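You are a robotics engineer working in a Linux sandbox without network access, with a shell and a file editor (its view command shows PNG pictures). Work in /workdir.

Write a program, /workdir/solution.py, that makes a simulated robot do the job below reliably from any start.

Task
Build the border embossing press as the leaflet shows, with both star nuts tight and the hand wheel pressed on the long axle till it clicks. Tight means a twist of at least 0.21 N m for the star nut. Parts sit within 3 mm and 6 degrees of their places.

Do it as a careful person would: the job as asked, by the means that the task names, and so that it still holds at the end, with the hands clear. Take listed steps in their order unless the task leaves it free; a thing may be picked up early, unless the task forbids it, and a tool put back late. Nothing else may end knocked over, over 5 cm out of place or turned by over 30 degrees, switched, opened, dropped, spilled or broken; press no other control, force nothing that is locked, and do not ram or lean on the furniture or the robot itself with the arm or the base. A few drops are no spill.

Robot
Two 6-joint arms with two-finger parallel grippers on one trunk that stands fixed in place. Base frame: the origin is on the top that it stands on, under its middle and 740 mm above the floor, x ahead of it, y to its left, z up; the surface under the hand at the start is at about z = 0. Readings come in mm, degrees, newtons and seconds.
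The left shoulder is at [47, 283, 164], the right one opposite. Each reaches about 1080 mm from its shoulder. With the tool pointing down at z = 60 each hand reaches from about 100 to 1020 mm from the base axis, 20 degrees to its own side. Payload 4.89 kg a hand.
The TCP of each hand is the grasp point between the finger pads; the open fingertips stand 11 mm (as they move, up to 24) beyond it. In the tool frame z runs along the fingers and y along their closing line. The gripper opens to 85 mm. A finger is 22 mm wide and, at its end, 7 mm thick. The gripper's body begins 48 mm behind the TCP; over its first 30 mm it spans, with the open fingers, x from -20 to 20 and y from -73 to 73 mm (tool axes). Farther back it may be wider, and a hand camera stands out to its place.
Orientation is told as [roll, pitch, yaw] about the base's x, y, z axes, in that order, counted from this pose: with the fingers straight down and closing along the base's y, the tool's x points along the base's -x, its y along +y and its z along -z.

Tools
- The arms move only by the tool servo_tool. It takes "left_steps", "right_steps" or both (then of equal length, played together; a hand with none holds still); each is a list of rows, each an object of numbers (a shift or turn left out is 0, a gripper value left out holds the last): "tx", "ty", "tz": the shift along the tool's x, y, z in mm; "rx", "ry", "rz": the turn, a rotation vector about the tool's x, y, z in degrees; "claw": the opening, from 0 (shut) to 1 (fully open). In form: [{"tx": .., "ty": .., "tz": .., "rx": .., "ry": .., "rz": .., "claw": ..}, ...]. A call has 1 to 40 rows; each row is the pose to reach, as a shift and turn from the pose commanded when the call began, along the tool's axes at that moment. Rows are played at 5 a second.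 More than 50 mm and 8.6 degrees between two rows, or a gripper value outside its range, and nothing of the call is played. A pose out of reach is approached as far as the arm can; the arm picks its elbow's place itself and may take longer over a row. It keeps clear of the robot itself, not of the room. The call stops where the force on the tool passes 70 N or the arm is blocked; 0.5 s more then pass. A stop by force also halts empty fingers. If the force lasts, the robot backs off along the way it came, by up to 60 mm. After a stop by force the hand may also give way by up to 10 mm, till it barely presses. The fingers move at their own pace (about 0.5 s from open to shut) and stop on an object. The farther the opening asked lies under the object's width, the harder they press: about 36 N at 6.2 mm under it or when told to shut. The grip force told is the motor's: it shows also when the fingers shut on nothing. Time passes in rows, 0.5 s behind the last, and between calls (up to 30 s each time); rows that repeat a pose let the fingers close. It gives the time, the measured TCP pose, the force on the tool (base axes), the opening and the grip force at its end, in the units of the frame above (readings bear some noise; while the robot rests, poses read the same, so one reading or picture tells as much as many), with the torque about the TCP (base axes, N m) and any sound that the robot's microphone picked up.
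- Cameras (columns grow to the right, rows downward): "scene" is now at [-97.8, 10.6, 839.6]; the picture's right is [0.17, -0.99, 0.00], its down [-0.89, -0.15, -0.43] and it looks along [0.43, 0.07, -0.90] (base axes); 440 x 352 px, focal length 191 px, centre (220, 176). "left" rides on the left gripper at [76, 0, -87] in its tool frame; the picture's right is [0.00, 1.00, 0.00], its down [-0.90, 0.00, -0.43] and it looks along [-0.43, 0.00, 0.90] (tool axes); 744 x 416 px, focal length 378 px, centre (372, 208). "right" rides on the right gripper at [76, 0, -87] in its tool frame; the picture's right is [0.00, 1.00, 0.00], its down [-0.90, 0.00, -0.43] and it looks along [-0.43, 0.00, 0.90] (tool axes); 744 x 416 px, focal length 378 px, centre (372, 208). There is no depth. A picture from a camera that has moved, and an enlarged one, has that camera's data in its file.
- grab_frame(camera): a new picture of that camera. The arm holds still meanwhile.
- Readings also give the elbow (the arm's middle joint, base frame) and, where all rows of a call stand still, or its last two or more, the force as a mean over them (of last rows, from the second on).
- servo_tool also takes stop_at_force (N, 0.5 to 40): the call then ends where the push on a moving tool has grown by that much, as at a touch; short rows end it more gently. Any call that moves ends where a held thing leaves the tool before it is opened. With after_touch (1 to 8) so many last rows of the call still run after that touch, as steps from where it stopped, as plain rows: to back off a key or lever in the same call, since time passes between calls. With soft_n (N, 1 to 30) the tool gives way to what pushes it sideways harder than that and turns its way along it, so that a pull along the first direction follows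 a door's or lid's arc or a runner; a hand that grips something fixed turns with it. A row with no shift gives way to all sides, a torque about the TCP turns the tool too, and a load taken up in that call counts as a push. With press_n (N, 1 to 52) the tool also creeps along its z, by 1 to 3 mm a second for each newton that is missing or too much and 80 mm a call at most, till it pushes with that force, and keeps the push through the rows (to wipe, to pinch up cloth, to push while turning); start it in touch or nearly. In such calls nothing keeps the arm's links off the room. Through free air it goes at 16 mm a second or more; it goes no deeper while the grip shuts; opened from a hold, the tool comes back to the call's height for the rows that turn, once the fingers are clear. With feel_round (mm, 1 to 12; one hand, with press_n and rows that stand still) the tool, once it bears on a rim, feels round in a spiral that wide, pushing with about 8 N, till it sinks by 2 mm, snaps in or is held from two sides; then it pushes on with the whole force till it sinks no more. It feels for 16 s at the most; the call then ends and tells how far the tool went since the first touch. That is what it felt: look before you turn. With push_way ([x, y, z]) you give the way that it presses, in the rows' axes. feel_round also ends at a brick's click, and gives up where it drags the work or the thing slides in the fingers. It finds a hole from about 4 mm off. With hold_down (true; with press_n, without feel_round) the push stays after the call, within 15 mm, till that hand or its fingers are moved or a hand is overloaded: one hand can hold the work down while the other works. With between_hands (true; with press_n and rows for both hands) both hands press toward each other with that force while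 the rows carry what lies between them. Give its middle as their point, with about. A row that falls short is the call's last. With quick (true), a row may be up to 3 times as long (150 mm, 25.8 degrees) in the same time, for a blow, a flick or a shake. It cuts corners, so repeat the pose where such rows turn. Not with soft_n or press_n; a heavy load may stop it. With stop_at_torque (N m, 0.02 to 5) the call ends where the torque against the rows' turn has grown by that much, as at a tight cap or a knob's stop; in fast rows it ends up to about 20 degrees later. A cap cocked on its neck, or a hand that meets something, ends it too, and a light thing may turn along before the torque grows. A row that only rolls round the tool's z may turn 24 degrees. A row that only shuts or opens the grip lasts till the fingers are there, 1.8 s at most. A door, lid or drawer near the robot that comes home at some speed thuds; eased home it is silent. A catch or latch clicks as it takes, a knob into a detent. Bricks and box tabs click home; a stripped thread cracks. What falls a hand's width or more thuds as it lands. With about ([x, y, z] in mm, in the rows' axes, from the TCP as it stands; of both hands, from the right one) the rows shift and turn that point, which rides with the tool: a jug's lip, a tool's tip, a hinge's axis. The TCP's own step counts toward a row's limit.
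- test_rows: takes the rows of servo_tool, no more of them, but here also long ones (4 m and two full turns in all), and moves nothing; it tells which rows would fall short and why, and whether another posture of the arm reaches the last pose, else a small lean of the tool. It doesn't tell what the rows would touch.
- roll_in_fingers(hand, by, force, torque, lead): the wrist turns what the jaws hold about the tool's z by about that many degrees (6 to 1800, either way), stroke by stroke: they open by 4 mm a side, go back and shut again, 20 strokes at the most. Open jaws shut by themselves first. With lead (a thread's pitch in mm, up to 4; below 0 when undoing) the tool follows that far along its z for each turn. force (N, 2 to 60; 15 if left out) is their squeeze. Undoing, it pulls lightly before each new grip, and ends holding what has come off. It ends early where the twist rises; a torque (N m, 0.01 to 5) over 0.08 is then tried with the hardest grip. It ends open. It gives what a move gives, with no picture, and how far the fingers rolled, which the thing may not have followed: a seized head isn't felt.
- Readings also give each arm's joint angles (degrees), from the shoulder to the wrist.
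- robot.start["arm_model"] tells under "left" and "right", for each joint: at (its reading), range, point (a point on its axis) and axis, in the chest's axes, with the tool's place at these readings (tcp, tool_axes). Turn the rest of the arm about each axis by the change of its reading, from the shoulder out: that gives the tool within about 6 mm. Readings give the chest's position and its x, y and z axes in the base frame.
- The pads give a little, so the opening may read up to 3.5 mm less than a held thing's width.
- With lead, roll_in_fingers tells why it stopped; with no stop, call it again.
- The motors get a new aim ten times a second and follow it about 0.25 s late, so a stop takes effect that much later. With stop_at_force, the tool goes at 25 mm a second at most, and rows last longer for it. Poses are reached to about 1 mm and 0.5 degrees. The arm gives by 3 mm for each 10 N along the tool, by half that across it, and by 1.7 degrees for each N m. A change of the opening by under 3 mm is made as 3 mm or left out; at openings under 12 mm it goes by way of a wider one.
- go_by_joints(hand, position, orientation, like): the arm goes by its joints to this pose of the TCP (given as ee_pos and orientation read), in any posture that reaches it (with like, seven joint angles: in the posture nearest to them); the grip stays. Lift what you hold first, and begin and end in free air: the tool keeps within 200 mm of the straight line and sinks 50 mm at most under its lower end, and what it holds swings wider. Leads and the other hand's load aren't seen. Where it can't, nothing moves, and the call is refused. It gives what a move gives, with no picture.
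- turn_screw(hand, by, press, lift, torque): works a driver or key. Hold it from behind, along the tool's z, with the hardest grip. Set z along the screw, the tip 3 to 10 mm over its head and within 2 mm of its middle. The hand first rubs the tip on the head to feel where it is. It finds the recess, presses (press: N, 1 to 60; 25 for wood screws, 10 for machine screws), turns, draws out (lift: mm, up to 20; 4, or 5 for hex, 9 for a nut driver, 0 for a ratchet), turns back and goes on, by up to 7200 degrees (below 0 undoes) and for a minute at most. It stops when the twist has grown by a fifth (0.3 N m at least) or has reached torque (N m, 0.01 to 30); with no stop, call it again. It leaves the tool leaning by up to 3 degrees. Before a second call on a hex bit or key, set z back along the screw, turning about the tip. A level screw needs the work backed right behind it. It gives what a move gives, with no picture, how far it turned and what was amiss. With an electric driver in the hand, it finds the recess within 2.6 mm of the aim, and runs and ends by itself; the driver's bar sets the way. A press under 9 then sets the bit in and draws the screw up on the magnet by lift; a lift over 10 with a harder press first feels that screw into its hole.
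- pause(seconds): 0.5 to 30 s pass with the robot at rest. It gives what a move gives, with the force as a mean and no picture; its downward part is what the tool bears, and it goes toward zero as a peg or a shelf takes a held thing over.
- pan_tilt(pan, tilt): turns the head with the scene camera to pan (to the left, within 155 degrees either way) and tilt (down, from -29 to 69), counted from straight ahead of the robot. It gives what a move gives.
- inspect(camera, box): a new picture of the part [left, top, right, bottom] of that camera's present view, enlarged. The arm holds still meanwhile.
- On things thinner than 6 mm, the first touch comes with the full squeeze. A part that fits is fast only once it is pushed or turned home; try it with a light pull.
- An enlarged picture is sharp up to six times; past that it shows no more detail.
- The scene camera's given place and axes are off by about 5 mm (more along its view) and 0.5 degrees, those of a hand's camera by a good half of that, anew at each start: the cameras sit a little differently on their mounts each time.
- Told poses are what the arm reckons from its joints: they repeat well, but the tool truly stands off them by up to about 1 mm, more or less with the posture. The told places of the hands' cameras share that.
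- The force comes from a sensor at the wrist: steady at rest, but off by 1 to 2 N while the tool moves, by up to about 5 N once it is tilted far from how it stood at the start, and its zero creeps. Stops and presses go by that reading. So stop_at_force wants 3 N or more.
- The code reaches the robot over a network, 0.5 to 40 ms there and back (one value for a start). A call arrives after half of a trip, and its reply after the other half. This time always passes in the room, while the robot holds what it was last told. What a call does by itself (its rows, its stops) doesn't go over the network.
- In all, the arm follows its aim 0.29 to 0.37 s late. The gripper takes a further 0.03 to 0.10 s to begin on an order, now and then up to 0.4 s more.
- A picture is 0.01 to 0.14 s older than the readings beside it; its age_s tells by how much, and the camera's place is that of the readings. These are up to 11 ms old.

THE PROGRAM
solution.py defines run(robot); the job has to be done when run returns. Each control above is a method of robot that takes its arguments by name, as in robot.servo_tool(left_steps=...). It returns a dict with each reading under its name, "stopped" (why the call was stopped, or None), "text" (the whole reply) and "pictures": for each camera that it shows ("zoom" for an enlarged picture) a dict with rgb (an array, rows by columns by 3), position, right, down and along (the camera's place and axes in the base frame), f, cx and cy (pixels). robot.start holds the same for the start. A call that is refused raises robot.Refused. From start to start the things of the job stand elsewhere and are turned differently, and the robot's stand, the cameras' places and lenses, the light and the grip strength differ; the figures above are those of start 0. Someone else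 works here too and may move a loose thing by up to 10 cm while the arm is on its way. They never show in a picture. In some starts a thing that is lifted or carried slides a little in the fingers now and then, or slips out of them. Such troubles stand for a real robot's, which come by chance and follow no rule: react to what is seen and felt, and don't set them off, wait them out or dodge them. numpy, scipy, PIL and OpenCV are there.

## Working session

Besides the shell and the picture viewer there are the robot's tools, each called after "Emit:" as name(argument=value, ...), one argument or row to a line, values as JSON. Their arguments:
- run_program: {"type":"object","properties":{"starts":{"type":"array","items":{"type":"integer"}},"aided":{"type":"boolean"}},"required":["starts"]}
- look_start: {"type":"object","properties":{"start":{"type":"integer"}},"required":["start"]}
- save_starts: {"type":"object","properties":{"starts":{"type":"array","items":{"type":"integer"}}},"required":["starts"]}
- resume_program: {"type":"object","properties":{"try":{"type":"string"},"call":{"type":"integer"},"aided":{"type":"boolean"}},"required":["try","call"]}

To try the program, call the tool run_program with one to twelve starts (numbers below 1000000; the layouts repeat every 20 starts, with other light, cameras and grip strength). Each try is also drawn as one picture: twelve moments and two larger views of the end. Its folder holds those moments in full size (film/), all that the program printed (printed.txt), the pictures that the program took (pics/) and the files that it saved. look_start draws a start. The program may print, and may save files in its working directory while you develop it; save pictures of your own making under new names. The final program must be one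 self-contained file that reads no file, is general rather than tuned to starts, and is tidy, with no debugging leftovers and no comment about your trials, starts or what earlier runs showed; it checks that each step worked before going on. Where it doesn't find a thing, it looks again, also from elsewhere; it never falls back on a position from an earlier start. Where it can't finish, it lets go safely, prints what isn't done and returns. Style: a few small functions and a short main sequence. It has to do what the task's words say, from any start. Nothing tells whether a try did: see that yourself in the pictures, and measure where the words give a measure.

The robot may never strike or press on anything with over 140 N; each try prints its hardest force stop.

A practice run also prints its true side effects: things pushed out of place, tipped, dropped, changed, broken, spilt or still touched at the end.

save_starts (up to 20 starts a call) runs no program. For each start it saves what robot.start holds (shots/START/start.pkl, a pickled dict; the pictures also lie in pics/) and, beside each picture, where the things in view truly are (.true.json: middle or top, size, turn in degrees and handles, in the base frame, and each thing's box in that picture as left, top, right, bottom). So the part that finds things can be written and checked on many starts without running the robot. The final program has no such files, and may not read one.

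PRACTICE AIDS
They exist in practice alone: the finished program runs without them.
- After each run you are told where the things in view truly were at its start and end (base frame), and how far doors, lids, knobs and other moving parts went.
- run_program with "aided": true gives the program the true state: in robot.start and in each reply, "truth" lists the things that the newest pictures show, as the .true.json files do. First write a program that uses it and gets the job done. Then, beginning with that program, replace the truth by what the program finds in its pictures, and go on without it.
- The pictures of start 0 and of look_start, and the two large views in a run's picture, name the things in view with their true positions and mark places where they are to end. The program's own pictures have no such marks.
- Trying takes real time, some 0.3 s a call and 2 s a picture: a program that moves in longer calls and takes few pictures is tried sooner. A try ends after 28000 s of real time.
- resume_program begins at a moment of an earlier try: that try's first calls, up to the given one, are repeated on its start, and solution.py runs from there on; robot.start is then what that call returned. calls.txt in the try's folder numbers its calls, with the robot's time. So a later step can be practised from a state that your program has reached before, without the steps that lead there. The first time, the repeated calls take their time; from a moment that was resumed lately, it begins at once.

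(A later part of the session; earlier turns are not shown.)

```bash
cd /workdir; sed -n 520,1080p solution.py
```

```text
    across = [np.eye(3) - np.outer(ray, ray) for ray in rays] + [np.diag([1e-4, 1e-4, 0.02])]
    return np.linalg.solve(sum(across), sum(m @ p for m, p in zip(across, [*eyes, near])))


def distinct(rotations, kind, least):
    """The indices of the rotations that look at least so many degrees different from those kept before them."""
    alike, kept, seen = np.array([a[:3, :3] for a in kind.alike]), [], np.zeros((0, 9))
    for i, rotation in enumerate(rotations):
        if not np.any(seen @ rotation.ravel() > 1 + 2 * np.cos(np.radians(least))):
            kept.append(i)
            seen = np.vstack([seen, (rotation @ alike).reshape(-1, 9)])
    return kept


@functools.cache
def resting_ups(kind):
    """The directions in a part that point up when it lies stably on a level top."""
    hull, pieces, faces = ConvexHull(kind.solid.corners), kind.solid.pieces, []
    middle = np.average([piece.mean(axis=0) for piece in pieces], 0, [ConvexHull(piece).volume for piece in pieces])
    for *normal, offset in np.unique(hull.equations.round(4), axis=0):
        foot = middle - (middle @ normal + offset) * np.array(normal)
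        if np.all(hull.equations[:, :3] @ foot + hull.equations[:, 3] < 0.02):
            faces.append(-unit(normal))
    ups = []
    for up in sorted(faces, key=lambda up: -up[2]):
        if all(angle(a[:3, :3] @ up, other) > 10 for a in kind.alike for other in ups):
            ups.append(up)
    return ups


@functools.cache
def attitudes(kind, leaning):
    """Rotations to try: those of a part that lies level, or all that it can have when it leans on something."""
    rotations = Rotation.random(12000, 0).as_matrix() if leaning else [
        turn(yaw * Z) @ swing(up, Z) for up in resting_ups(kind) for yaw in range(0, 360, 10)]
    return [rotations[i] for i in distinct(rotations, kind, 13 if leaning else 8)]


def fit_quality(views, solid, place, others=()):
    """Evidence for a pose: the length of edges found, less a share of those looked for."""
    share, length = agreement(views, solid, place, others)
    return (share - 0.4) * length


def search(views, kind, middle, rotations, others=(), tries=5):
    """The best fitting pose of a part near a point, out of the given rotations."""
    def guess(rotation):
        scores, rays = zip(*(patch.best_shift(solid, rotation) for patch in patches))
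        point = crossing([view.eye for view in views], rays, middle)
        miss = max(np.linalg.norm(np.cross(point - view.eye, ray)) for view, ray in zip(views, rays))
        return Match(sum(scores) - 4 * max(0, miss - 1.5), kind, pose(point, rotation))

    def climb(best):
        for step in (6, 6, 6, 3):
            best = best_of([best] + [guess(turn(by * axis) @ best.pose[:3, :3])
                                     for axis in (X, Y, Z) for by in both(step)])
        return best

    solid = kind.solid
    patches = [Patch(view, middle, solid.radius, 6 + 0.3 * solid.radius) for view in views]
    guesses = sorted(map(guess, rotations), key=lambda match: -match.quality)[:8 * tries]
    guesses = [guesses[i] for i in distinct([match.pose[:3, :3] for match in guesses], kind, 25)[:tries]]
    reaches = np.array([3, 2.5, 2, 1.5, 1.2, 0.8, 0.8]) * patches[0].cell
    fits = [refine(views, solid, match.pose, others, reaches) for match in guesses + list(map(climb, guesses[:2]))]
    fits.sort(key=lambda place: -fit_quality(views, solid, place, others))
    return max((refine(views, solid, place, others, (2, 2, 2, 1.3, 0.8, 0.8)) for place in fits[:2]),
               key=lambda place: fit_quality(views, solid, place, others))


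def settled(views, kind, start, others, firmness):
    """The fit nearest to a pose, to which firmness ties it."""
    place = refine(views, kind.solid, start, others, prior=start, firmness=firmness)
    return Match(agreement(views, kind.solid, place, others)[0], kind, place)


def track(views, kind, guess, tool_axes, others):
    """The match of a part that may have slid or pivoted between the pads since it was at the guess."""
    firmness = np.c_[np.zeros((3, 3)), np.diag([1.2, 0.4, 1.2]) @ tool_axes.T]
    pivoted = [turn(by * tool_axes[:, 1]) @ guess[:3, :3] for by in range(-48, 49, 8)]
    pivoted += [guess[:3, :3] @ turn(by * Z) for by in range(-24, 25, 8) if kind is NUT]
    match = settled(views, kind, guess, others, firmness)
    starts = [search(views, kind, guess[:3, 3], pivoted, others, tries=2)]
    starts += [shifted(guess, -by * Z) for by in (4, 8, 12, 16, 20) if match.quality < 0.7]
    slid = best_of(settled(views, kind, start, others, firmness) for start in starts)
    match = slid if slid.quality > max(match.quality + 0.06, 0.5) else match
    return match._replace(pose=kind.spun_like(match.pose, guess)) if kind in ROLLERS else match


def recentred(view, solid, guess, slack):
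    """The pose, moved across the line of sight to where the solid fits the picture best."""
    ray = Patch(view, guess[:3, 3], solid.radius, slack).best_shift(solid, guess[:3, :3])[1]
    return pose(view.eye + ray * np.linalg.norm(guess[:3, 3] - view.eye), guess[:3, :3])


def frame_seen(view, guess):
    """The frame's pose in the axes of one view's camera."""
    starts = [guess, recentred(view, FRAME, guess, 14)]
    starts.append(refine([view], FRAME, starts[1], reaches=(8, 6, 6, 5)))
    fits = [refine([view], FRAME, start) for start in starts]
    return inv(view.camera) @ max(fits, key=lambda place: fit_quality([view], FRAME, place))


def calibrate(views, guess):
    """The camera's true seat on its mount and the frame's pose, from views with the hand held differently."""
    seen = [frame_seen(view, guess) for view in views]

    def misfit(x):
        mount, frame = nudged(np.eye(4), x[:6]), nudged(guess, x[6:])
        errors = [difference(view.told @ mount @ one, frame) / (0.3, 0.3, 0.3, 0.1, 0.1, 0.1)
                  for view, one in zip(views, seen)]
        return np.r_[np.ravel(errors), x[:3] / 3, x[3:6] / 0.4, (frame[2, 3] - BOARD_TOP) / 0.3]

    x = least_squares(misfit, np.zeros(12), loss="soft_l1").x
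    return nudged(np.eye(4), x[:6]), nudged(guess, x[6:])


# ---------------------------------------------------------------- the arms

TOOL_DOWN = np.diag([-1.0, 1, -1])
CAMERA = pose((76, 0, -87), np.column_stack([Y, turn(-25.5 * Y) @ -X, turn(-25.5 * Y) @ Z]))
FULL_GAP, EMPTY = 85, 5
LAG = np.repeat((0.9, 0.45), 3)  # how far the tool may rest from its commanded pose
MAST = np.array([-100, 0])       # where the head stands


class Posture(NamedTuple):
    """How an arm stands."""
    heading: float
    twist: float       # the last joint's angle
    wrist: np.ndarray  # points along the wrist, from the hand to the forearm
    links: list        # both ends of the foot, the shoulder, the upper arm and the forearm
    slack: float       # how far the arm is from its limits


def fingertip(gap):
    """How far the fingertips stand beyond the TCP."""
    return np.interp(gap, (0, 21, 35, 51, 68, 85), (24, 23.3, 22, 19.5, 15.8, 11))


def hand_pieces(gap):
    """The convex pieces of the fingers, the gripper's body and the camera."""
    tip, pieces = fingertip(gap), []
    for j in both(1):
        y = j * (gap / 2 + np.array([0, 7, 14, 31]))
        pieces += [box(both(11), y[:2], (tip - 37.5, tip)), box(both(8), y[1:3], (tip - 40, tip - 6))]
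        pieces.append(np.vstack([box(both(15), y[[0, 2]], [tip - 38]), box(both(15), y[[0, 3]], [tip - 47]),
                                 box(both(18), (7 * j, 70 * j), (-95, -68))]))
    return pieces + [box(both(16), both(20), (-95, -49)), cylinder(39, -142 * Z, -97 * Z, 12),
                     box((-54, -30), both(17), (-120, -85)), box((66, 97), both(13), (-117, -84))]


@functools.cache
def hand_shape(gap):
    return Solid(hand_pieces(gap), step=5)


@functools.cache
def finger_shape(gap):
    """The fingers as the hand's camera sees them, with a margin."""
    return Solid([piece + 0.8 * np.sign(piece - piece.mean(axis=0)) for piece in hand_pieces(gap)[:6]])


def tool_axes(pointing, yaw):
    """The rotation of a tool that is turned by yaw while it points down, and then swung to point that way."""
    return swing(-Z, pointing) @ turn(yaw * Z) @ TOOL_DOWN


class Arm:
    """One arm with its gripper and camera."""

    def __init__(self, robot, side):
        self.robot, self.side = robot, side
        self.foot = np.add(robot.start["arm_model"][side]["point"][0], robot.start["chest position"])
        self.sign = np.sign(self.foot[1])
        self.lens = Lens()
        self.held = None      # the part in the fingers
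        self.hold = None      # the tool's pose in that part's axes
        self.width = 0        # the gap at which it is held
        self.slipped = False  # whether the fingers have shut further since they took it
        self.aim = None       # the pose last commanded, which rows count from
        self.sounds = ""
        self.read(robot.start)

    def read(self, reply):
        """Takes in the readings, and notices if the held part has gone."""
        angles = reply[self.side + "_orientation"]
        self.pose = pose(reply[self.side + "_ee_pos"],
                         Rotation.from_euler("xyz", angles, degrees=True).as_matrix() @ TOOL_DOWN)
        lag = np.zeros(6) if self.aim is None else difference(self.pose, self.aim)
        self.aim = nudged(self.pose, lag.clip(-LAG, LAG) * (abs(lag) < 3 * LAG))
        self.gap = reply[self.side + "_finger_gap"]
        self.force = np.array(reply[self.side + "_force"])
        self.stopped = reply["stopped"]
        self.sounds += str(reply.get("heard", ""))
        if self.held and self.gap < max(EMPTY, self.width - 4.5):
            self.width, self.slipped = self.gap, True
            raise Trouble(f"the {self.held.kind.name} has slipped")

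    def posture(self, tool):
        """How the arm stands for a pose of the tool, from the lengths of its links."""
        pointing = tool[:3, 2]
        wrist = tool[:3, 3] - 242 * pointing
        dx, dy = (wrist - self.foot)[:2]
        heading = np.arctan2(dy, dx) + self.sign * np.arcsin(min(1, 134 / np.hypot(dx, dy)))
        ahead, left = np.array([[np.cos(heading), np.sin(heading), 0], [-np.sin(heading), np.cos(heading), 0]])
        outward, aside = unit(np.cross(pointing, left)), self.sign * left
        twist = np.degrees(np.arctan2(np.cross(outward, tool[:3, 0]) @ pointing, -outward @ tool[:3, 0]))
        knee, shoulder = wrist - 100 * outward, self.foot - 137 * aside
        span = np.linalg.norm(knee - shoulder)
        lean = (np.arctan2((knee - shoulder) @ ahead, (knee - shoulder)[2])
                - np.arccos(min(1, (425 ** 2 + span ** 2 - 392 ** 2) / (2 * 425 * span))))
        elbow = shoulder + 425 * (np.sin(lean) * ahead + np.cos(lean) * Z)
        hand = apply(tool, hand_shape(FULL_GAP).corners)
        points = np.array([wrist + 70 * pointing, wrist, wrist - 25 * pointing, wrist + 20 * outward, knee,
                           knee + 65 * aside, knee + 130 * aside])
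        links = [(self.foot - 80 * Z, self.foot), (self.foot, shoulder), (shoulder, elbow),
                 (elbow + 130 * aside, knee + 126 * aside)]
        slack = min(span - 158, 790 - span, 166 - abs(twist), np.linalg.norm(elbow[:2] - MAST) - 150,
                    *(from_line(hand, *link) - least for link, least in zip(links, (115, 65, 95, 88))),
                    np.linalg.norm((np.vstack([hand, points]) - self.foot * (1, -1, 1))[:, :2], axis=1).min() - 240)
        return Posture(np.degrees(heading), twist, points, links, slack)

    def bulk(self):
        """The hand, the wrist and the forearm as they stand now, as (solid, pose)."""
        posture = self.posture(self.pose)
        joints = [self.pose[:3, 3] - 120 * self.pose[:3, 2], *posture.wrist[[1, 4, 6]], posture.links[-1][0]]
        links = [cylinder(58, a - 15 * unit(b - a), b + 50 * unit(b - a), 8) for a, b in zip(joints, joints[1:])]
        return [(hand_shape(round(self.gap)), self.pose), (Solid(links, step=15), np.eye(4))]

    def yaw(self, tool):
        """The tool's yaw, counted so that it doesn't jump within the last joint's range."""
        flat = swing(tool[:3, 2], -Z) @ tool[:3, :3] @ TOOL_DOWN
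        rough = sum(self.posture(tool)[:2])
        return rough + (np.degrees(np.arctan2(flat[1, 0], flat[0, 0])) - rough + 180) % 360 - 180

    def line(self, start, end, step=40):
        """Poses along the straight way between two poses, close enough together to be rows."""
        yaws = self.yaw(start), self.yaw(end)
        shift = end[:3, 3] - start[:3, 3]
        count = int(max(np.linalg.norm(shift) / step, np.hypot(angle(start[:3, 2], end[:3, 2]) * 1.3,
                                                               yaws[1] - yaws[0]) / 7) - 1e-6) + 1
        return [pose(start[:3, 3] + t * shift, tool_axes((1 - t) * start[:3, 2] + t * end[:3, 2],
                                                         (1 - t) * yaws[0] + t * yaws[1]))
                for t in np.arange(1, count + 1) / count]

    def rows(self, poses, gap=None):
        """The poses as the servo's rows."""
        rows, twist = [], np.zeros(3)
        for step in (inv(self.aim) @ tool for tool in poses):
            short = turn_vector(step[:3, :3])
            twist = min((short, short - 360 * unit(short)), key=lambda way: np.linalg.norm(way - twist))
            rows.append(dict(zip(("tx", "ty", "tz", "rx", "ry", "rz"), np.r_[step[:3, 3], twist].tolist())))
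            if gap is not None:
                rows[-1]["claw"] = float(np.clip(gap / FULL_GAP, 0, 1))
        return {self.side + "_steps": rows}

    def play(self, poses, gap=None, **options):
        """Moves through the poses; tells whether it got to the end without a stop."""
        for i in range(0, len(poses), 40):
            reply = self.robot.servo_tool(**self.rows(poses[i:i + 40], gap), **options)
            self.aim = poses[i:i + 40][-1]
            self.read(reply)
            if self.stopped:
                return False
        return True

    def travel(self, poses, gap):
        """Moves through poses in free air; if something is in the way after all, it backs off the way it came."""
        way = [self.aim] + poses
        if not self.play(poses, gap):
            reached = np.argmin([np.linalg.norm(difference(self.pose, tool)) for tool in way])
            for tool in way[:max(reached, 1)][::-1][:3]:
                self.move(tool, step=20)
            raise Trouble(f"the {self.side} arm has met something on its way")

    def move(self, tool, gap=None, step=40, **options):
        return self.play(self.line(self.aim, tool, step) + [tool], gap, **options)

    def shift(self, by, step=40, **options):
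        return self.move(shifted(self.aim, by), step=step, **options)

    def grip(self, gap):
        self.play([self.aim], gap)

    def roll(self, by, **options):
        """Turns what is between the fingers about the tool's axis; tells how far."""
        reply = self.robot.roll_in_fingers(hand=self.side, by=by, **options)
        self.aim = None
        self.read(reply)
        return abs(reply["fingers rolled"])

    def feel(self):
        self.read(self.robot.pause(seconds=0.5))

    def part_pose(self):
        return self.pose @ inv(self.hold)

    def settle(self, tool, point=0 * Z, slack=0.55):
        """Takes out what is left of the way to a pose, at a point in the tool's axes; tells whether it is there.

        The arm moves in steps of a millimetre, so the corrections are whole millimetres too.
        """
        for _ in range(3):
            error = np.r_[apply(tool, point) - apply(self.pose, point), difference(self.pose, tool)[3:]]
            if np.all(abs(error) < slack * np.repeat((1, 0.6), 3)):
                break
            if np.linalg.norm(self.force) > 20:
                return False
            twist = error[3:] * (abs(error[3:]) > 0.6 * slack)
            shift = error[:3] - np.cross(np.radians(twist), self.pose[:3, :3] @ point)
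            if not self.move(nudged(self.aim, np.r_[shift.round(), twist]), step=10, stop_at_force=15):
                return False
        return abs(difference(self.pose, tool)).max() < 4

    def reaches(self, poses):
        """Whether the robot says that it can follow the poses."""
        some = np.unique(np.linspace(len(poses) - 1, 0, min(len(poses), 30)).round().astype(int))
        return "fall short" not in self.robot.test_rows(**self.rows([poses[i] for i in some]))["text"]

    def view(self, middle=None, half=None):
        """A picture from the hand's camera; enlarged to about half mm around a point if one is given."""
        if middle is None:
            reply, name = self.robot.grab_frame(camera=self.side), self.side
        else:
            reply, name = self.robot.inspect(camera=self.side, box=self.region(middle, half)), "zoom"
        return View(reply["pictures"][name], self.lens, [(finger_shape(round(self.gap)), self.pose)])

    def region(self, middle, half):
        """The box of pixels that shows about half mm around a point."""
        whole = self.robot.start["pictures"][self.side]
        size = np.array(whole["rgb"].shape[1::-1])
        local = apply(inv(self.pose @ CAMERA @ self.lens.mount), middle)
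        scale = whole["f"] / max(local[2], 1)
        extent = size / 2 * np.clip(scale * half / (size[1] / 2), 1 / 6, 1)
        pixel = np.clip(scale * local[:2] + (whole["cx"], whole["cy"]), extent, size - extent)
        return [int(v) for v in np.r_[pixel - extent, pixel + extent].round()]


def eye_of(tool):
    return (tool @ CAMERA)[:3, 3]


def looking(target, distance, slant, yaw):
    """The tool pose whose camera faces the target from that distance, so many degrees off the vertical."""
    rotation = turn(yaw * Z) @ turn((25.5 - slant) * Y) @ TOOL_DOWN
    return pose(target - rotation @ (CAMERA[:3, 3] + distance * CAMERA[:3, 2]), rotation)


# ---------------------------------------------------------------- finding things on the bench

CELL = 2
GRID = np.mgrid[40:820:CELL, -800:950:CELL].transpose(1, 2, 0).astype(float)  # the cells of a map of the table
NEEDED = {BRASS: 2, RUBBER: 1, WHITE: 2, PATTERN: 1, BLACK: 2, TRAY: 2, PLATE: 1, NUT: 2, WHEEL: 1}
ARM_FOOT = Solid([cylinder(80, -164 * Z, 0 * Z, 12)])


def board_colour(views):
    """The hue of the coldest pixels, which are the board's."""
    pixels = np.vstack([view.hues[::4, ::4].reshape(-1, 3) for view in views])
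    return np.median(pixels[pixels[:, 0] < np.percentile(pixels[:, 0], 3) + 0.25], axis=0)


def colour_masks(hue, warmest=0.88):
    """Which hues, counted from the board's, are which colour; neutral ones are no warmer than warmest."""
    warm, green, bright = np.moveaxis(hue, -1, 0)
    pink, yellow = green < -0.25, (green > 0.13) & (warm > warmest + 0.27) | (green > 0.2)
    plain = (warm > 0.25) & ~pink & ~yellow
    neutral = plain & (warm < warmest)
    return {"blue": warm < 0.22, "pink": pink, "yellow": yellow, "neutral": neutral,
            "pale": neutral & (bright > -0.45), "dark": neutral & (bright < 0.15) | plain & (bright < -0.25)}


def at_pixels(image, pixels):
    return image[tuple(pixels.round().astype(int).clip(0, np.subtract(image.shape[1::-1], 1)).T[::-1])]


def hues_at(view, points):
    return at_pixels(view.hues, view.project(points)) - view.lens.blue


def colour_share(views, kind, place, others=()):
    """How much of a part shows its colour, and how much of it is in sight in all the views together."""
    points, hits, seen = apply(place, kind.solid.inside), 0, 0
    for view in views:
        in_sight = view.sees(points, others)
        hits += np.mean(in_sight & colour_masks(hues_at(view, points))[kind.colour])
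        seen += np.mean(in_sight)
    return hits / (seen + 1e-9), seen


def largest_region(mask, gaps):
    """The cells of the largest region in a map; its pieces may be so many cells apart along x and y."""
    mask = cv2.morphologyEx(mask.astype(np.uint8), cv2.MORPH_OPEN, np.ones((3, 3), np.uint8))
    count, labels, stats, _ = cv2.connectedComponentsWithStats(cv2.dilate(mask, np.ones(gaps, np.uint8)))
    if count < 2:
        raise Trouble("the bench doesn't look as expected")
    return GRID[(labels == 1 + np.argmax(stats[1:, cv2.CC_STAT_AREA])) & (mask > 0)]


def colour_map(views, level, known=(), board=None):
    """For each colour, the cells of a level plane that show it in most views."""
    points = np.dstack([GRID, np.full(GRID.shape[:2], level)])
    votes, seen = collections.defaultdict(float), 0
    for view in views:
        pixels = view.project(points)
        covered = view.outline(view.hand + list(known), grow=3).astype(np.float32)
        shown = view.shows(points) & (sample(covered, pixels) < 0.5)
        hue = sample(view.hues, pixels) - view.lens.blue.astype(np.float32)
        wooden = (shown & (hue[..., 0] > 0.75) & (hue[..., 0] < 1.3) & (abs(hue[..., 1]) < 0.13)).astype(np.float32)
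        wood = (cv2.blur(hue[..., 0] * wooden, (61, 61)) + 0.009) / (cv2.blur(wooden, (61, 61)) + 0.01)
        bare = board is not None and np.all(abs(apply(inv(board), points)[..., :2]) < (150, 375), axis=-1)
        for colour, mask in colour_masks(hue, np.where(bare, 0.93, wood - 0.17)).items():
            votes[colour] += mask & shown
        seen = seen + shown
    return {colour: vote > 0.6 * seen for colour, vote in votes.items()}


def spots(mask):
    """The middles and radii of the blobs in a map; a long or lumpy blob gives several."""
    mask = cv2.morphologyEx(mask.astype(np.uint8), cv2.MORPH_OPEN, np.ones((2, 2), np.uint8))
    depth = cv2.distanceTransform(cv2.morphologyEx(mask, cv2.MORPH_CLOSE, np.ones((5, 5), np.uint8)), cv2.DIST_L2, 5)
    depth = cv2.GaussianBlur(depth, (0, 0), 1) * CELL
    left, found = depth.copy(), []
    while left.max() > 4.5:
        peak = np.unravel_index(np.argmax(left), left.shape)
        radius, away = depth[peak], np.linalg.norm(GRID - GRID[peak], axis=-1)
        labels = cv2.connectedComponents(((depth > 0.7 * radius) & (away < 3 * radius)).astype(np.uint8))[1]
        ridge = labels == labels[peak]
        if depth[ridge].max() < 1.15 * radius:
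            found.append((GRID[ridge].mean(axis=0), radius))
        left[ridge | (away < radius + 6)] = 0
    return found


def hole_in_sight(views, place):
    """Evidence that the wheel has its hole on the side that this pose says: dark in the middle of that face only."""
    evidence = 0
    for view, side in itertools.product(views, both(1)):
        middle, ring = (apply(place, circle(radius, side * 10.7 * Y, Y)) for radius in (2, 11))
        facing = side * place[:3, 1] @ unit(view.eye - middle[0])
        if facing > 0.15 and view.shows(ring).all():
            inner, outer = (np.median(sample(view.tones(0), view.project(points)[None])[..., 0])
                            for points in (middle, ring))
            evidence += side * facing * (outer - inner - 0.2)
    return evidence


class Thing:
    """A part whose place is known."""

    def __init__(self, kind, place):
        self.kind, self.pose = kind, place
        self.seat = None   # the seat in the press that it has been seen in
        self.tried = []    # the tool poses at which it was gone for
        self.fast = False  # whether it has been screwed tight or has clicked on


class Sighting(NamedTuple):
    """A blob of colour that could be one of some kinds of part."""
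    middle: np.ndarray
    kinds: list
    match: Match


class Bench:
    """What is known of the board, the frame, the leaflet and the parts."""

    def __init__(self, views, arms):
        self.feet = [(ARM_FOOT, pose(arm.foot)) for arm in arms]
        self.bare = self.board = self.fixed = self.borders = None
        self.lay_out(views)
        self.frame, self.things, self.clutter, self.chocks = self.find_frame(views), [], [], []
        self.doubts = []  # places where a part that was expected wasn't seen from close by, or wasn't felt

    def lay_out(self, views):
        """Finds the board and the leaflet, and from them the space that the arms keep to."""
        self.bare = colour_map(views, BOARD_TOP)["blue"]
        middle, size, yaw = cv2.minAreaRect(largest_region(self.bare, (7, 7)).astype(np.float32))
        if abs(min(size) - 330) > 25 or abs(max(size) - 780) > 25:
            raise Trouble("the board is not wholly in sight")
        self.board = pose((*middle, BOARD_TOP), turn(((yaw + 45) % 90 - 45) * Z))
        leaflet = self.find_leaflet(views)
        self.fixed = self.feet + [leaflet]
        self.borders = [(BORDER, pose(side * max(side * middle[1] + 760, 660) * Y, turn((90 - 90 * side) * Z)))
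                        for side in both(1)] + [(BORDER, pose((leaflet[1][0, 3] + 90) * X, turn(-90 * Z)))]

    def on_board(self, margin, points=GRID):
        local = (points[..., :2] - self.board[:2, 3]) @ self.board[:2, :2]
        return np.all(abs(local) < np.add((165, 390), margin), axis=-1)

    def find_leaflet(self, views):
        """The standing leaflet as (solid, pose); taken to be longer where its ends aren't plain to see."""
        behind = (GRID[..., 0] > self.board[0, 3]) & ~self.on_board(4) & self.on_board((110, 0))
        paper = largest_region(colour_map(views, 0)["pale"] & behind, (5, 31))
        ys = np.unique(paper[:, 1])
        foot = np.array([paper[paper[:, 1] == y, 0].min() for y in ys])
        slope, offset = least_squares(lambda c: c[0] * ys + c[1] - foot, (0, np.median(foot)), loss="cauchy").x
        ends = np.percentile(ys[abs(slope * ys + offset - foot) < 16], (1, 99))
        axes = turn(-np.degrees(np.arctan(slope)) * Z)
        return (leaflet_shape(420 + abs(np.ptp(ends) - 410)),
                pose((slope * ends.mean() + offset, ends.mean(), 0) + 94 * axes[:, 0], axes))

    def find_frame(self, views):
        """The frame's pose; its pink triangle tells which way round it stands."""
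        maps = colour_map(views, BOARD_TOP + TRIANGLE[0, 2], board=self.board)
        middle, radius = max(spots(maps["neutral"] & self.on_board(0)), key=lambda spot: spot[1], default=(None, 0))
        if radius < 40:
            raise Trouble("the frame is not in sight")
        middle = np.array([*middle, BOARD_TOP])
        near = sorted(views, key=lambda view: np.linalg.norm(view.eye - middle))[:3]
        place = search(near, FRAME_KIND, middle, [turn(yaw * Z) for yaw in range(-90, 90, 5)])
        place = pose((*place[:2, 3], BOARD_TOP), swing(place[:3, 2], Z) @ place[:3, :3])
        return max((place, place @ pose(rotation=turn(180 * Z))), key=lambda p: np.sum(
            np.linalg.norm(GRID[maps["pink"]] - apply(p, TRIANGLE.mean(axis=0))[:2], axis=1) < 15))

    def follow_frame(self, views):
        """Takes note if the frame, with what is in it, has been moved."""
        def fit(place):
            place = nudged(self.frame, difference(self.frame, place) * (1, 1, 0, 0, 0, 1))
            contents = [(solid, place @ inv(self.frame) @ where) for solid, where in self.press()[1:]]
            return Match(agreement(views, FRAME, place, contents)[0], FRAME_KIND, place)

        old, middle = fit(self.frame), self.frame[:3, 3]
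        rotations = [turn(yaw * Z) @ self.frame[:3, :3] for yaw in range(-45, 46, 3)]
        starts = [middle] if old.quality > 0.5 else [middle, *circle(65, middle, sides=6)]
        new = best_of(fit(search(views, FRAME_KIND, start, rotations, self.press()[1:])) for start in starts)
        if new.quality > max(0.4, old.quality + 0.05) and abs(difference(self.frame, new.pose)).max() > 1.2:
            for thing in self.built_in():
                thing.pose = new.pose @ inv(self.frame) @ thing.pose
            self.frame = new.pose

    def align(self, views, others):
        """Takes the small errors out of the views' poses, with the frame as the reference."""
        firmness = np.diag([1, 1, 1, 3, 3, 3])
        for view in views:
            seen = refine([view], FRAME, self.frame, others, (3, 2, 2, 1.3, 0.8, 0.8), self.frame, firmness)
            view.shift = self.frame @ inv(seen)
        if agreement(views, FRAME, self.frame, others)[0] < 0.45:
            raise Trouble("the frame is not where it has been")

    def find_clutter(self, views):
        """Notes the larger things that lie beside the board, such as a cloth, as mounds."""
        mask = colour_map(views, 10, self.solids() + self.fixed, self.board)["neutral"]
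        mask &= self.on_board((60, 320)) & ~self.on_board(5)
        mask = cv2.morphologyEx(mask.astype(np.uint8), cv2.MORPH_CLOSE, np.ones((5, 5), np.uint8))
        count, labels = cv2.connectedComponents(cv2.morphologyEx(mask, cv2.MORPH_OPEN, np.ones((7, 7), np.uint8)))
        for region in (GRID[labels == label] for label in range(1, count)):
            if len(region) * CELL ** 2 > 6000:
                middle, rim = region.mean(axis=0), region[ConvexHull(region).vertices]
                mound = [(*share * (point - middle), z) for point in rim for share, z in ((1, 0), (1, 20), (0.7, 50))]
                self.clutter.append((Solid([mound], step=8), pose((*middle, 0))))

    def note_chocks(self):
        """Takes it that a hand wheel which stands on its rim has chocks beside it."""
        self.chocks = [(CHOCKS, pose((*wheel.pose[:2, 3], BOARD_TOP), swing(Y, wheel.pose[:3, 1] * (1, 1, 0))))
                       for wheel in self.loose(WHEEL) if abs(wheel.pose[2, 1]) < 0.2]

    def press(self, but=None):
        """The frame and what is built into it, as (solid, pose)."""
        return [(FRAME, self.frame)] + [(t.kind.solid, t.pose) for t in self.built_in() if t is not but]
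```

```bash
cd /workdir; sed -n 1080,1600p solution.py
```

```text
    def solids(self, but=None):
        """The press and the loose parts, as (solid, pose); the frame comes first."""
        return self.press(but) + [(t.kind.solid, t.pose) for t in self.loose() if t is not but]

    def obstacles(self, but=None):
        return [(BOARD, self.board)] + self.borders + self.fixed + self.chocks + self.solids(but)

    def near_press(self, point, within):
        return np.linalg.norm((point - self.frame[:3, 3])[:2]) < within

    def built_in(self):
        return [thing for thing in self.things if thing.seat]

    def loose(self, kind=None):
        return [thing for thing in self.things if kind in (None, thing.kind) and not thing.seat]

    def neighbours(self, thing, within):
        """The other loose parts close to one, the nearest first."""
        gaps = {other: apart(thing.kind.solid, thing.pose, [(other.kind.solid, other.pose)], within)
                for other in self.loose() if other is not thing}
        return sorted((other for other in gaps if gaps[other] < within), key=gaps.get)

    def missing(self):
        return [kind for kind in NEEDED if sum(thing.kind is kind for thing in self.things) < NEEDED[kind]]

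    def free_spots(self, arm, kind):
        """A few places with bare board all round, within easy reach of the arm."""
        free = cv2.morphologyEx(self.bare.astype(np.uint8), cv2.MORPH_CLOSE, np.ones((3, 3), np.uint8))
        for solid, place in self.solids(arm.held):
            corners = (apply(place, solid.corners)[:, 1::-1] - GRID[0, 0, ::-1]) / CELL
            cv2.fillConvexPoly(free, cv2.convexHull(corners.round().astype(np.int32)), 0)
        space = cv2.distanceTransform(free, cv2.DIST_L2, 5) * CELL - kind.solid.radius
        worth = np.minimum(space, 45) - 0.08 * np.linalg.norm(GRID - (390, arm.sign * 200), axis=-1)
        worth[(space < -0.2 * kind.solid.radius) | (np.linalg.norm(GRID - arm.foot[:2], axis=-1) < 250)] = -np.inf
        found = []
        while len(found) < 4 and worth.max() > -np.inf:
            found.append(GRID[np.unravel_index(np.argmax(worth), worth.shape)])
            worth[np.linalg.norm(GRID - found[-1], axis=-1) < 50] = -np.inf
        return found

    def clear_views(self, views, point, radius, but=None):
        """The views that show the surroundings of a point best."""
        points = point + np.vstack([circle(radius, sides=12), circle(radius / 2, sides=6)])
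        blinds = self.solids(but) + self.fixed
        rated = [(view.sees(points, blinds).mean(),
                  view.scale(point) * unit(point - view.eye)[2] ** 2, view) for view in views]
        return [view for share, _, view in sorted(rated, key=lambda r: -r[0] * r[1]) if share > 0.45][:3]

    def identify(self, views, kinds, middle, known=None, leanings=(False, True)):
        """The best match among the kinds near a point, where a known part may have been seen before."""
        near = [(s, p) for s, p in self.solids(known) if np.linalg.norm(p[:3, 3] - middle) < s.radius + 130]
        if not views:
            return NO_MATCH
        matches = [self.rate(views, known.kind, refine(views, known.kind.solid, known.pose, near), near) if known
                   else NO_MATCH]
        for leaning in leanings:
            if not leaning or best_of(matches).quality < 0.75:
                matches += [self.rate(views, kind, search(views, kind, middle, attitudes(kind, leaning), near), near)
                            for kind in kinds]
        best = best_of(matches)
        if best.kind is BRASS and best.quality < 0.8:  # a piece of the roller's pattern can pass for a block
            place = search(views, PATTERN, best.pose[:3, 3], attitudes(PATTERN, False), near)
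            if (roller := self.rate(views, PATTERN, place, near)).quality > 0.5:
                return roller if PATTERN in kinds else NO_MATCH
        return best

    def rate(self, views, kind, place, others):
        """How well a part fits there; it has to show its colour too, and not sink into the board or the press."""
        if kind is WHEEL and hole_in_sight(views, place) < 0:
            place = place @ pose(rotation=turn(180 * Z))
        share, length = agreement(views, kind.solid, place, others)
        quality = share * min(1, length / (3 * kind.solid.radius * len(views))) ** 0.5
        possible = (quality > 0.4 and place[2, 3] < 190
                    and colour_share(views, kind, place, others)[0] > (0.3 if kind.colour == "dark" else 0.45)
                    and distance(kind.solid, place, [(BOARD, self.board)] + self.press()) > -4.5)
        return Match(quality, kind, place) if possible else NO_MATCH

    def forget_gone(self, views):
        """Forgets the loose parts that the views show to be no longer in their places."""
        for thing in self.loose():
            shown = self.clear_views(views, thing.pose[:3, 3], 15, thing)
            share, seen = colour_share(shown, thing.kind, thing.pose, self.solids(thing))
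            if seen > 0.5 and share < 0.3:
                self.things.remove(thing)

    def sightings(self, views, margin):
        """The unexplained blobs of colour that could be missing parts, the best matches first."""
        maps, found = colour_map(views, 20, self.solids() + self.fixed, self.board), []
        for colour in ("pink", "yellow", "neutral"):
            for xy, radius in spots(maps[colour] & self.on_board(margin) & (GRID[..., 0] > 80)):
                around, middle = np.linalg.norm(GRID - xy, axis=-1) < 7, np.array([*xy, 20])
                kinds = [kind for kind in self.missing()
                         if radius < 1.2 * kind.solid.radius and maps[kind.colour][around].mean() > 0.25]
                if kinds:
                    match = self.identify(self.clear_views(views, middle, radius + 8), kinds, middle, leanings=[False])
                    found.append(Sighting(middle if match is NO_MATCH else match.pose[:3, 3], kinds, match))
        return sorted(found, key=lambda sighting: -sighting.match.quality)

    def doubt(self, point):
        """How much better than usual a match has to be, for having been let down at this point."""
        return 0.04 * min(3, sum(np.linalg.norm(point - doubt) < 25 for doubt in self.doubts))

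    def adopt(self, match, least):
        """Adds a missing part if its match is that good, or better still in unlikely places; tells whether it did."""
        if match.kind not in self.missing():
            return False
        middle, core = match.pose[:3, 3], apply(match.pose, 0.5 * match.kind.solid.corners)
        if (match.quality < least + max(0.1 * ~self.on_board(100, middle), self.doubt(middle))
                or any(solid.clearance(apply(inv(place), core)).min() < 0 for solid, place in self.solids()[1:])):
            return False
        self.things.append(Thing(match.kind, match.pose))
        return True

    def nooks(self):
        """Points of the space on and beside the known things, and along the leaflet's foot."""
        points = []
        for solid, place in self.solids() + self.fixed[-1:]:
            corners = apply(place, solid.corners)
            low, high = corners.min(axis=0) - 42, corners.max(axis=0) + 42
            low[2], high[2] = 7, high[2] - 14 if high[2] < 250 else 50
            points.append(box(*(7 * np.arange(a // 7, b // 7 + 1) for a, b in zip(low, high))))
        points = np.unique(np.vstack(points), axis=0)
        return points[BOARD.clearance(apply(inv(self.board), points)) > 2]

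    def heaps(self, views, kind):
        """Where the nooks show a part's colour from every side and nothing known explains it; the plainest first."""
        frame, points, solids = apply(self.frame, FRAME.inside), self.nooks(), self.solids() + self.fixed
        lookalikes = [(t.kind.solid, t.pose) for t in self.things if t.kind.colour == kind.colour]
        lookalikes += self.fixed[-1:] * (kind.colour == "pale")
        coloured = []
        for view in views:
            beige = np.median(np.r_[0.93, hues_at(view, frame)[view.shows(frame), 0]])
            coloured.append(view.shows(points) & colour_masks(hues_at(view, points), beige - 0.05)[kind.colour])
        likely = np.sum(coloured, axis=0) > 1
        points, coloured = points[likely], np.array(coloured)[:, likely]
        seen = np.array([view.sees(points, solids) for view in views])
        new = [~at_pixels(view.outline(lookalikes, 3), view.project(points)) for view in views]
        points = points[(seen.sum(axis=0) > 1) & np.all(coloured | ~seen, axis=0) & np.any(seen & new, axis=0)]
        while len(points):
            close = max(KDTree(points).query_ball_point(points, 0.75 * kind.solid.radius), key=len)
            if len(close) < 3:
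                return
            yield points[close].mean(axis=0)
            points = np.delete(points, close, axis=0)


# ---------------------------------------------------------------- planning grasps and routes

APPROACH, RETREAT = 50, 80  # from how far the hand goes in for a part, and how far it draws back from one


class Grasp(NamedTuple):
    """A way to hold a part."""
    hold: np.ndarray  # the tool's pose in the part's axes
    width: float
    cost: float


class Plan(NamedTuple):
    """How a part is to be taken, and where to."""
    arm: Arm
    grasp: Grasp
    tool: np.ndarray         # the tool's pose as it grips
    goal: np.ndarray = None  # the part's pose at the end
    opening: float = None    # the gap on the way in


def lies_on(upper, lower):
    """Whether lifting one part would lift another."""
    def gap(height):
        return apart(lower.kind.solid, shifted(lower.pose, height * Z), [(upper.kind.solid, upper.pose)])

    return min(gap(height) for height in (5, 10, 20)) < min(gap(0), 0) - 1.5


def wrist_room(posture, obstacles):
    """How far the wrist keeps from the table and the large obstacles."""
    return min([posture.wrist[:, 2].min()] + [solid.clearance(apply(inv(place), posture.wrist)).min()
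                                              for solid, place in obstacles if solid.radius > 100]) - 55


def room(arm, tool, gap, obstacles, enough=12):
    """How far the hand and wrist keep from everything; negative where the arm can't take that pose."""
    posture = arm.posture(tool)
    least = posture.slack if posture.slack < 0 else wrist_room(posture, obstacles)
    return least if least < 0 else distance(hand_shape(round(gap)), tool, obstacles, min(least, enough))


def spaces_at(arm, tool, gap, obstacles):
    """Up to 12 each: the arm's slack if that is used up, the wrist's room, and that of the hand with its load."""
    posture, hand = arm.posture(tool), distance(hand_shape(round(gap)), tool, obstacles)
    if arm.held:
        hand = min(hand, distance(arm.held.kind.solid, tool @ inv(arm.hold), obstacles))
    return np.minimum(12, [posture.slack if posture.slack < 0 else 12, wrist_room(posture, obstacles), hand])


def detours(arm, start, end):
    """Sorts of ways between two poses, the most direct first; each sort has its stops for rising heights."""
    def lifted(tool, height):
        return shifted(tool, max(0, height - tool[2, 3]) * Z)

    def outward(tool):
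        away = (tool[:3, 3] - arm.foot) * (1, 1, 0)
        return shifted(tool, max(0, 330 - np.linalg.norm(away)) * unit(unit(away) + 0.3 * X))

    hub = pose((420, (start[1, 3] + end[1, 3]) / 2, 0), tool_axes(-Z, (arm.yaw(start) + arm.yaw(end)) / 2))
    for between, heights in itertools.product(([start, end], [outward(start), outward(end)], [start, hub, end],
                                               [outward(start), hub, outward(end)]),
                                              ((0, 80, 120, 170, 220), (290, 360))):
        yield [[start, between[0], *(lifted(tool, height) for tool in between), between[-1], end] for height in heights]


def clear_ways(arm, start, end, spaces):
    """Lists of poses from start to end along which none of the spaces gets tighter than it was, or than a margin."""
    def clear(legs, margins):
        best = first
        for tool in (tool for leg in legs for tool in arm.line(*leg, 15)):
            here = spaces(tool)
            if np.any(here < np.minimum(best, margins) - 1):
                return False
            best = np.maximum(best, here)
        return True

    first, last, seen = spaces(start), spaces(end), set()
    for margin, sort in itertools.product((12, 3), detours(arm, start, end)) if last.min() > 0 else ():
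        for stops in sort:
            legs = [(a, b) for a, b in zip(stops, stops[1:]) if abs(difference(a, b)).max() > 0.01]
            if np.array(legs).tobytes() in seen:
                break
            if clear(legs, np.minimum(margin, last)):
                seen.add(np.array(legs).tobytes())
                yield [tool for leg in legs for tool in arm.line(*leg) + [leg[1]]] or [end]
                break


def route(arm, end, gap, obstacles, onward=()):
    """Poses that lead the hand and its load clear of everything to a pose, or None.

    The poses in onward have to be in reach from there.
    """
    ways = clear_ways(arm, arm.aim, end, lambda tool: spaces_at(arm, tool, gap, obstacles))
    return next((poses for poses in itertools.islice(ways, 4) if arm.reaches(poses + list(onward))), None)


@functools.cache
def contacts(kind, index):
    """Points of the two faces that the pads touch in one of a part's grips."""
    line, middle, width = kind.grips[index]
    plane = np.mgrid[-34:34:0.7, -34:34:0.7].reshape(2, -1).T @ swing(Z, line).T[:2] + middle
    faces = [plane + side * (width / 2 - 0.5) * line for side in both(1)]
    return [face[kind.solid.clearance(face) < 0] for face in faces]


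@functools.cache
def grasps(kind, index, lean):
    """Ways to take a part in one of its grips, with the tool turned by lean about the closing line."""
    line, middle, width = kind.grips[index]
    pointing = turn(lean * line) @ (X if abs(line[2]) > 0.5 else -Z)
    across, found = np.cross(line, pointing), []
    for depth, aside in itertools.product(range(-8, 13, 2), (0, -4, 4, -8, 8)):
        tip = middle + depth * pointing + aside * across
        covered = min(np.sum((abs((face - tip) @ across) < 10) & (abs((face - tip) @ pointing + 14) < 13))
                      for face in contacts(kind, index))
        found.append((covered, tip, 0.5 * abs(aside) - 0.2 * depth * (kind in THIN)))
    most, result = max(covered for covered, _, _ in found), []
    for (covered, tip, offset), side in itertools.product(found, both(1)):
        hold = pose(tip - fingertip(width) * pointing, np.column_stack([side * across, side * line, pointing]))
        if covered > 0.3 * most:
            result.append(Grasp(hold, width, 20 * (1 - covered / most) + offset + 3 * index))
    return result


def cheapest(options, rate):
    """Yields options, given as (cost, option), by rising cost.

    rate(option) is called only as needed; it gives a further cost and the completed option, or None.
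    """
    queue = [(cost, i, option, False) for i, (cost, option) in enumerate(options)]
    heapq.heapify(queue)
    while queue:
        cost, i, option, rated = heapq.heappop(queue)
        if rated:
            yield option
        elif rating := rate(option):
            heapq.heappush(queue, (cost + rating[0], i, rating[1], True))


def awkwardness(arm, tool):
    """A cost for a leaning tool, a cramped arm and a reach across to the other side."""
    posture = arm.posture(tool)
    return (angle(tool[:3, 2], -Z) ** 2 / 150 + abs(posture.twist) / 60 + max(0, 40 - posture.slack) / 4
            + max(0, 10 - posture.slack) + max(0, -arm.sign * tool[1, 3]) / 15)


def tightness(space):
    """A cost for passing close to things."""
    return 3 * max(0, 3.5 - space) ** 2


def lift_way(arm, tool):
    """The shift that lifts a part: straight up, or back along the tool where the arm is too cramped for that."""
    return APPROACH * (Z if arm.posture(shifted(tool, APPROACH * Z)).slack > 0 else -tool[:3, 2])


def rate_pick(plan, kind, obstacles, clutter):
    """The cost of how closely the hand passes things as it takes a part, and the plan with its opening."""
    arm, (hold, width, _), aloft = plan.arm, plan.grasp, pose(500 * Z)
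    shut = min(room(arm, shifted(plan.tool, by), width, obstacles, 4) for by in (0, lift_way(arm, plan.tool)))
    if shut > 1 and distance(hand_shape(round(width + 5)), aloft @ hold, [(kind.solid, aloft)]) > 1.5:
        for spare in (16, 9):
            space = min(room(arm, backed(plan.tool, by), width + spare, obstacles, shut) for by in (0, 15, APPROACH))
            if space > 1:
                brushing = max(0, 5 - distance(hand_shape(round(width + spare)), shifted(plan.tool, 5 * Z), clutter, 5))
                return tightness(space) + (16 - spare) / 2 + 2 * brushing, plan._replace(opening=width + spare)
    return None


def room_to_release(arm, tool, width, obstacles):
    """How far the hand keeps from everything as it opens and draws back."""
    return min(room(arm, backed(tool, by), width + spare, obstacles, 4) for by, spare in ((0, 0), (0, 8), (30, 8)))


def picks(arms, thing, indices, leans):
    """All the ways of both arms to take a part that aren't far out of the question, as (cost, plan)."""
    kind = thing.kind
    for alike, index, lean in itertools.product(kind.alike, indices, leans):
        place = thing.pose @ alike
        for grasp in grasps(kind, index, lean):
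            tool = place @ grasp.hold
            if tool[2, 2] < -0.4 and abs(tool[2, 1]) < 0.6:
                failures = sum(abs(tool[:3, 1] @ old[:3, 1]) > 0.9 and tool[:3, 2] @ old[:3, 2] > 0.98
                               and np.linalg.norm(tool[:3, 3] - old[:3, 3]) < 30 for old in thing.tried)
                yield from ((grasp.cost + 12 * failures, Plan(arm, grasp, tool)) for arm in arms)


def leaning_cost(plan, up):
    """A cost for a tool that leans as it takes a part, or as it puts it down with that side up."""
    return (angle(plan.tool[:3, 2], -Z) ** 2 + angle(plan.grasp.hold[:3, 2], -up) ** 2) / 150


def fitting_plans(arms, bench, thing, seat):
    """Plans that take a part from where it lies straight to its seat, the best first."""
    kind, obstacles = thing.kind, bench.obstacles(thing)
    goals = [bench.frame @ pose(seat.middle, spin) for spin in (turns(Z, 8) if kind is NUT else [np.eye(3)])]

    def rate(plan):
        arm, (hold, width, _) = plan.arm, plan.grasp
        goal = min(goals, key=lambda goal: awkwardness(arm, goal @ hold))
        pick = rate_pick(plan._replace(goal=goal), kind, obstacles, bench.clutter)
        if pick and (space := room_to_release(arm, goal @ hold, width, obstacles)) > 1:
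            return pick[0] + tightness(space) + awkwardness(arm, plan.tool) + awkwardness(arm, goal @ hold), pick[1]
        return None

    return cheapest([(cost + leaning_cost(plan, Z), plan) for cost, plan in picks(arms, thing, [0], seat.leans)
                     if kind is not NUT or abs(plan.grasp.hold[1, 3]) < 1], rate)


def righting_cost(arm, place, obstacles):
    """How awkward it is to come at a part from its top, where it lies on its side."""
    if abs(place[2, 2]) > 0.5:
        return 0
    pointing = -unit(place[:3, 2] + Z)
    line = unit(np.cross(pointing, Z))
    tool = backed(pose(place[:3, 3], np.column_stack([np.cross(line, pointing), line, pointing])), 40)
    return awkwardness(arm, tool) + 50 * (room(arm, tool, 50, obstacles, 1) < 0)


def resting_place(arm, bench, kind, grasp, up, obstacles):
    """A pose on a free part of the board where this grasp can set a part down with that side up, or None."""
    def is_roomy(tool):
        return (room_to_release(arm, tool, grasp.width, obstacles) > 1.5
                and room(arm, backed(tool, RETREAT), FULL_GAP, obstacles) > 8)

    level = swing(up, Z)
    height = BOARD_TOP - (kind.solid.corners @ level.T)[:, 2].min()
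    goals = [pose((*spot, height), turn(yaw * Z) @ level) for spot in bench.free_spots(arm, kind)
             for yaw in range(0, 360, 30)]
    goals.sort(key=lambda goal: awkwardness(arm, goal @ grasp.hold) + righting_cost(arm, goal, obstacles))
    return next((goal for goal in goals[:16] if is_roomy(goal @ grasp.hold)), None)


def staging_plans(arms, bench, thing):
    """Plans that set a part down in the open: first those that leave it more upright, then those that don't."""
    kind, obstacles = thing.kind, bench.obstacles(thing)
    tipped = min(angle((thing.pose @ alike)[:3, 2], Z) for alike in kind.alike)
    ups = [alike[:3, :3] @ up for up in resting_ups(kind) for alike in kind.alike if up[2] < 0.99]

    def rate(option):
        plan, up = option
        pick = rate_pick(plan, kind, obstacles, bench.clutter)
        if pick and (goal := resting_place(plan.arm, bench, kind, plan.grasp, up, obstacles)) is not None:
            space = room_to_release(plan.arm, goal @ plan.grasp.hold, plan.grasp.width, obstacles)
            return pick[0] + tightness(space) + awkwardness(plan.arm, plan.tool), pick[1]._replace(goal=goal)
        return None

    takes = list(picks(arms, thing, range(len(kind.grips)), range(0, 360, 15)))
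    for group in ([Z] + [up for up in ups if angle(up, Z) < tipped - 45],
                  [up for up in ups if abs(angle(up, Z) - tipped) <= 45]):
        yield from cheapest([(cost + leaning_cost(plan, up) + angle(up, Z), (plan, up))
                             for cost, plan in takes for up in group if angle(plan.grasp.hold[:3, 2], -up) < 65], rate)


def pushes(arms, thing, by, obstacles):
    """The arms and tool poses from which shut fingers can push a part along by that shift."""
    solid, way = thing.kind.solid, unit(by)
    low = np.r_[thing.pose[:2, 3], apply(thing.pose, solid.corners)[:, 2].min() + 3.5]
    tools = [backed(pose(low, tool_axes(pointing, np.degrees(np.arctan2(way[1], way[0])) + yaw)), fingertip(0))
             for pointing in (-Z, *unit(circle(0.3, -Z, sides=4))) for yaw in range(0, 360, 90)]
    for arm, tool in sorted(itertools.product(arms, tools), key=lambda option: awkwardness(*option)):
        while apart(hand_shape(0), tool, [(solid, thing.pose)]) < 4:
            tool = shifted(tool, -3 * way)
        if all(room(arm, shifted(tool, step), 0, obstacles) > 1.5 for step in np.linspace(0 * by, by, 10)):
            yield arm, tool, by


def pushing_plans(arms, bench, thing):
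    """Ways to push a part out into the open, as (arm, tool, shift); those that free it best first."""
    solid, obstacles, place = thing.kind.solid, bench.obstacles(thing), shifted(thing.pose, 3 * Z)
    now = apart(solid, place, obstacles[1:], 40)
    gains = [(apart(solid, shifted(place, by), obstacles[1:], 40) - length / 20, by)
             for length in (40, 90, 150) for by in circle(length, sides=36)]
    for gain, by in sorted(gains, key=lambda option: -option[0]):
        if gain > now and all(apart(solid, shifted(place, step), obstacles) > min(now, 0) - 1
                              for step in np.linspace(0 * by, by, 10)):
            yield from itertools.islice(pushes(arms, thing, by, obstacles), 2)


# ---------------------------------------------------------------- getting about and looking

class Workshop:
    """Both arms at the bench."""

    def __init__(self, robot):
        self.arms = [Arm(robot, "left"), Arm(robot, "right")]
        self.bench = None
        self.vain_looks = []  # the cameras of close views that didn't show what was looked for

    def other(self, arm):
        return self.arms[arm is self.arms[0]]

    def nearer(self, point):
        return min(self.arms, key=lambda arm: np.linalg.norm(arm.foot - point))

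    def obstacles(self, arm):
        """What one arm has to keep clear of."""
        return self.other(arm).bulk() + (self.bench.obstacles(arm.held) if self.bench else [])

    def try_going(self, arm, tool, gap=None, onward=()):
        """Takes the hand and what it holds to a pose by a clear route; tells whether it got there."""
        poses = route(arm, tool, max(arm.gap, gap or 0), self.obstacles(arm), onward)
        if poses:
            arm.travel(poses, gap)
        return bool(poses) and arm.settle(tool, slack=2)

    def go(self, arm, tool):
        if not self.try_going(arm, tool):
            raise Trouble(f"the {arm.side} hand has no clear way to {tool[:3, 3].round()}")

    def has_outlook(self, arm, tool):
        """Whether the links of both arms stay out of the middle of the camera's picture."""
        other, sight = self.other(arm), apply(tool @ CAMERA, np.outer(range(0, 450, 15), Z))
        return all(from_line(sight, *link) > 82 for link in arm.posture(tool).links + other.posture(other.pose).links)

    def go_to_any(self, arm, tools):
        """Takes an empty hand to the first pose with plenty of room and a free outlook; tells whether there is one."""
        obstacles = self.obstacles(arm)
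        return any(room(arm, tool, FULL_GAP, obstacles, 25) >= 25 and self.has_outlook(arm, tool)
                   and self.try_going(arm, tool, FULL_GAP) for tool in tools)

    def park(self, arm):
        """Takes an empty hand up and out of the way."""
        rests = [pose((x, arm.sign * y, z), TOOL_DOWN) for x, y, z in ((400, 500, 340), (380, 440, 400))]
        if all(abs(difference(arm.pose, rest)).max() > 10 for rest in rests) and not self.go_to_any(arm, rests):
            raise Trouble(f"the {arm.side} hand can't get out of the way")

    def overview(self, points, height=440, yaw=0):
        """Wide views from above of the points, each by the nearer arm."""
        views = []
        for arm in self.arms:
            for point in (np.array(point, float) for point in points if self.nearer(point) is arm):
                self.park(self.other(arm))
                if self.go_to_any(arm, [looking(point, height, slant, yaw + more)
                                        for slant in (0, 15) for more in (0, 90 * arm.sign, -90 * arm.sign)]):
                    views.append(arm.view())
        return views

    def close_views(self, middle, half, but=None, count=2, away=290):
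        """Enlarged views of a point, from different sides."""
        def cost(arm, drawback, tool):
            repeats = sum(np.linalg.norm(difference(tool @ CAMERA, old)) < 60 for old in self.vain_looks)
            return drawback + awkwardness(arm, tool) + 20 * hidden(points, eye_of(tool), blinds).mean() + 5 * repeats

        def is_new(tool):
            return all(angle(eye_of(tool) - middle, view.eye - middle) > 38 for view in views)

        points, blinds, views = middle + circle(half / 4, sides=6), self.bench.solids(but) + self.bench.fixed, []
        looks = [(abs(slant - 30) / 5 + more / 4, looking(middle, away + more, slant, yaw))
                 for more in (0, 120) for slant in (25, 40, 10) for yaw in range(-150, 181, 30)]
        for arm in (self.nearer(middle), self.other(self.nearer(middle))):
            tools = [tool for _, tool in sorted(looks, key=lambda look: cost(arm, *look))]
            while len(views) < count:
                self.park(self.other(arm))
                if not self.go_to_any(arm, filter(is_new, tools)):
                    break
                views.append(arm.view(middle, half))
        return views

    def find_bench(self):
        """Finds the board, the leaflet and the frame in wide views, and returns those."""
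        views = []
        for x, ys, yaw in ((370, (420, 170), 0), (300, (300, 60), 0), (430, (360, 110), 20)):
            views += self.overview([(x, side * y, 0) for side in both(1) for y in ys], 470, yaw)
            for lens in {view.lens for view in views}:
                lens.blue = board_colour([view for view in views if view.lens is lens])
            try:
                self.bench = Bench(views, self.arms)
                return views
            except Trouble as trouble:
                print(f"Looking again: {trouble}.")
        raise Trouble("the board with the frame and the leaflet wasn't found")
```

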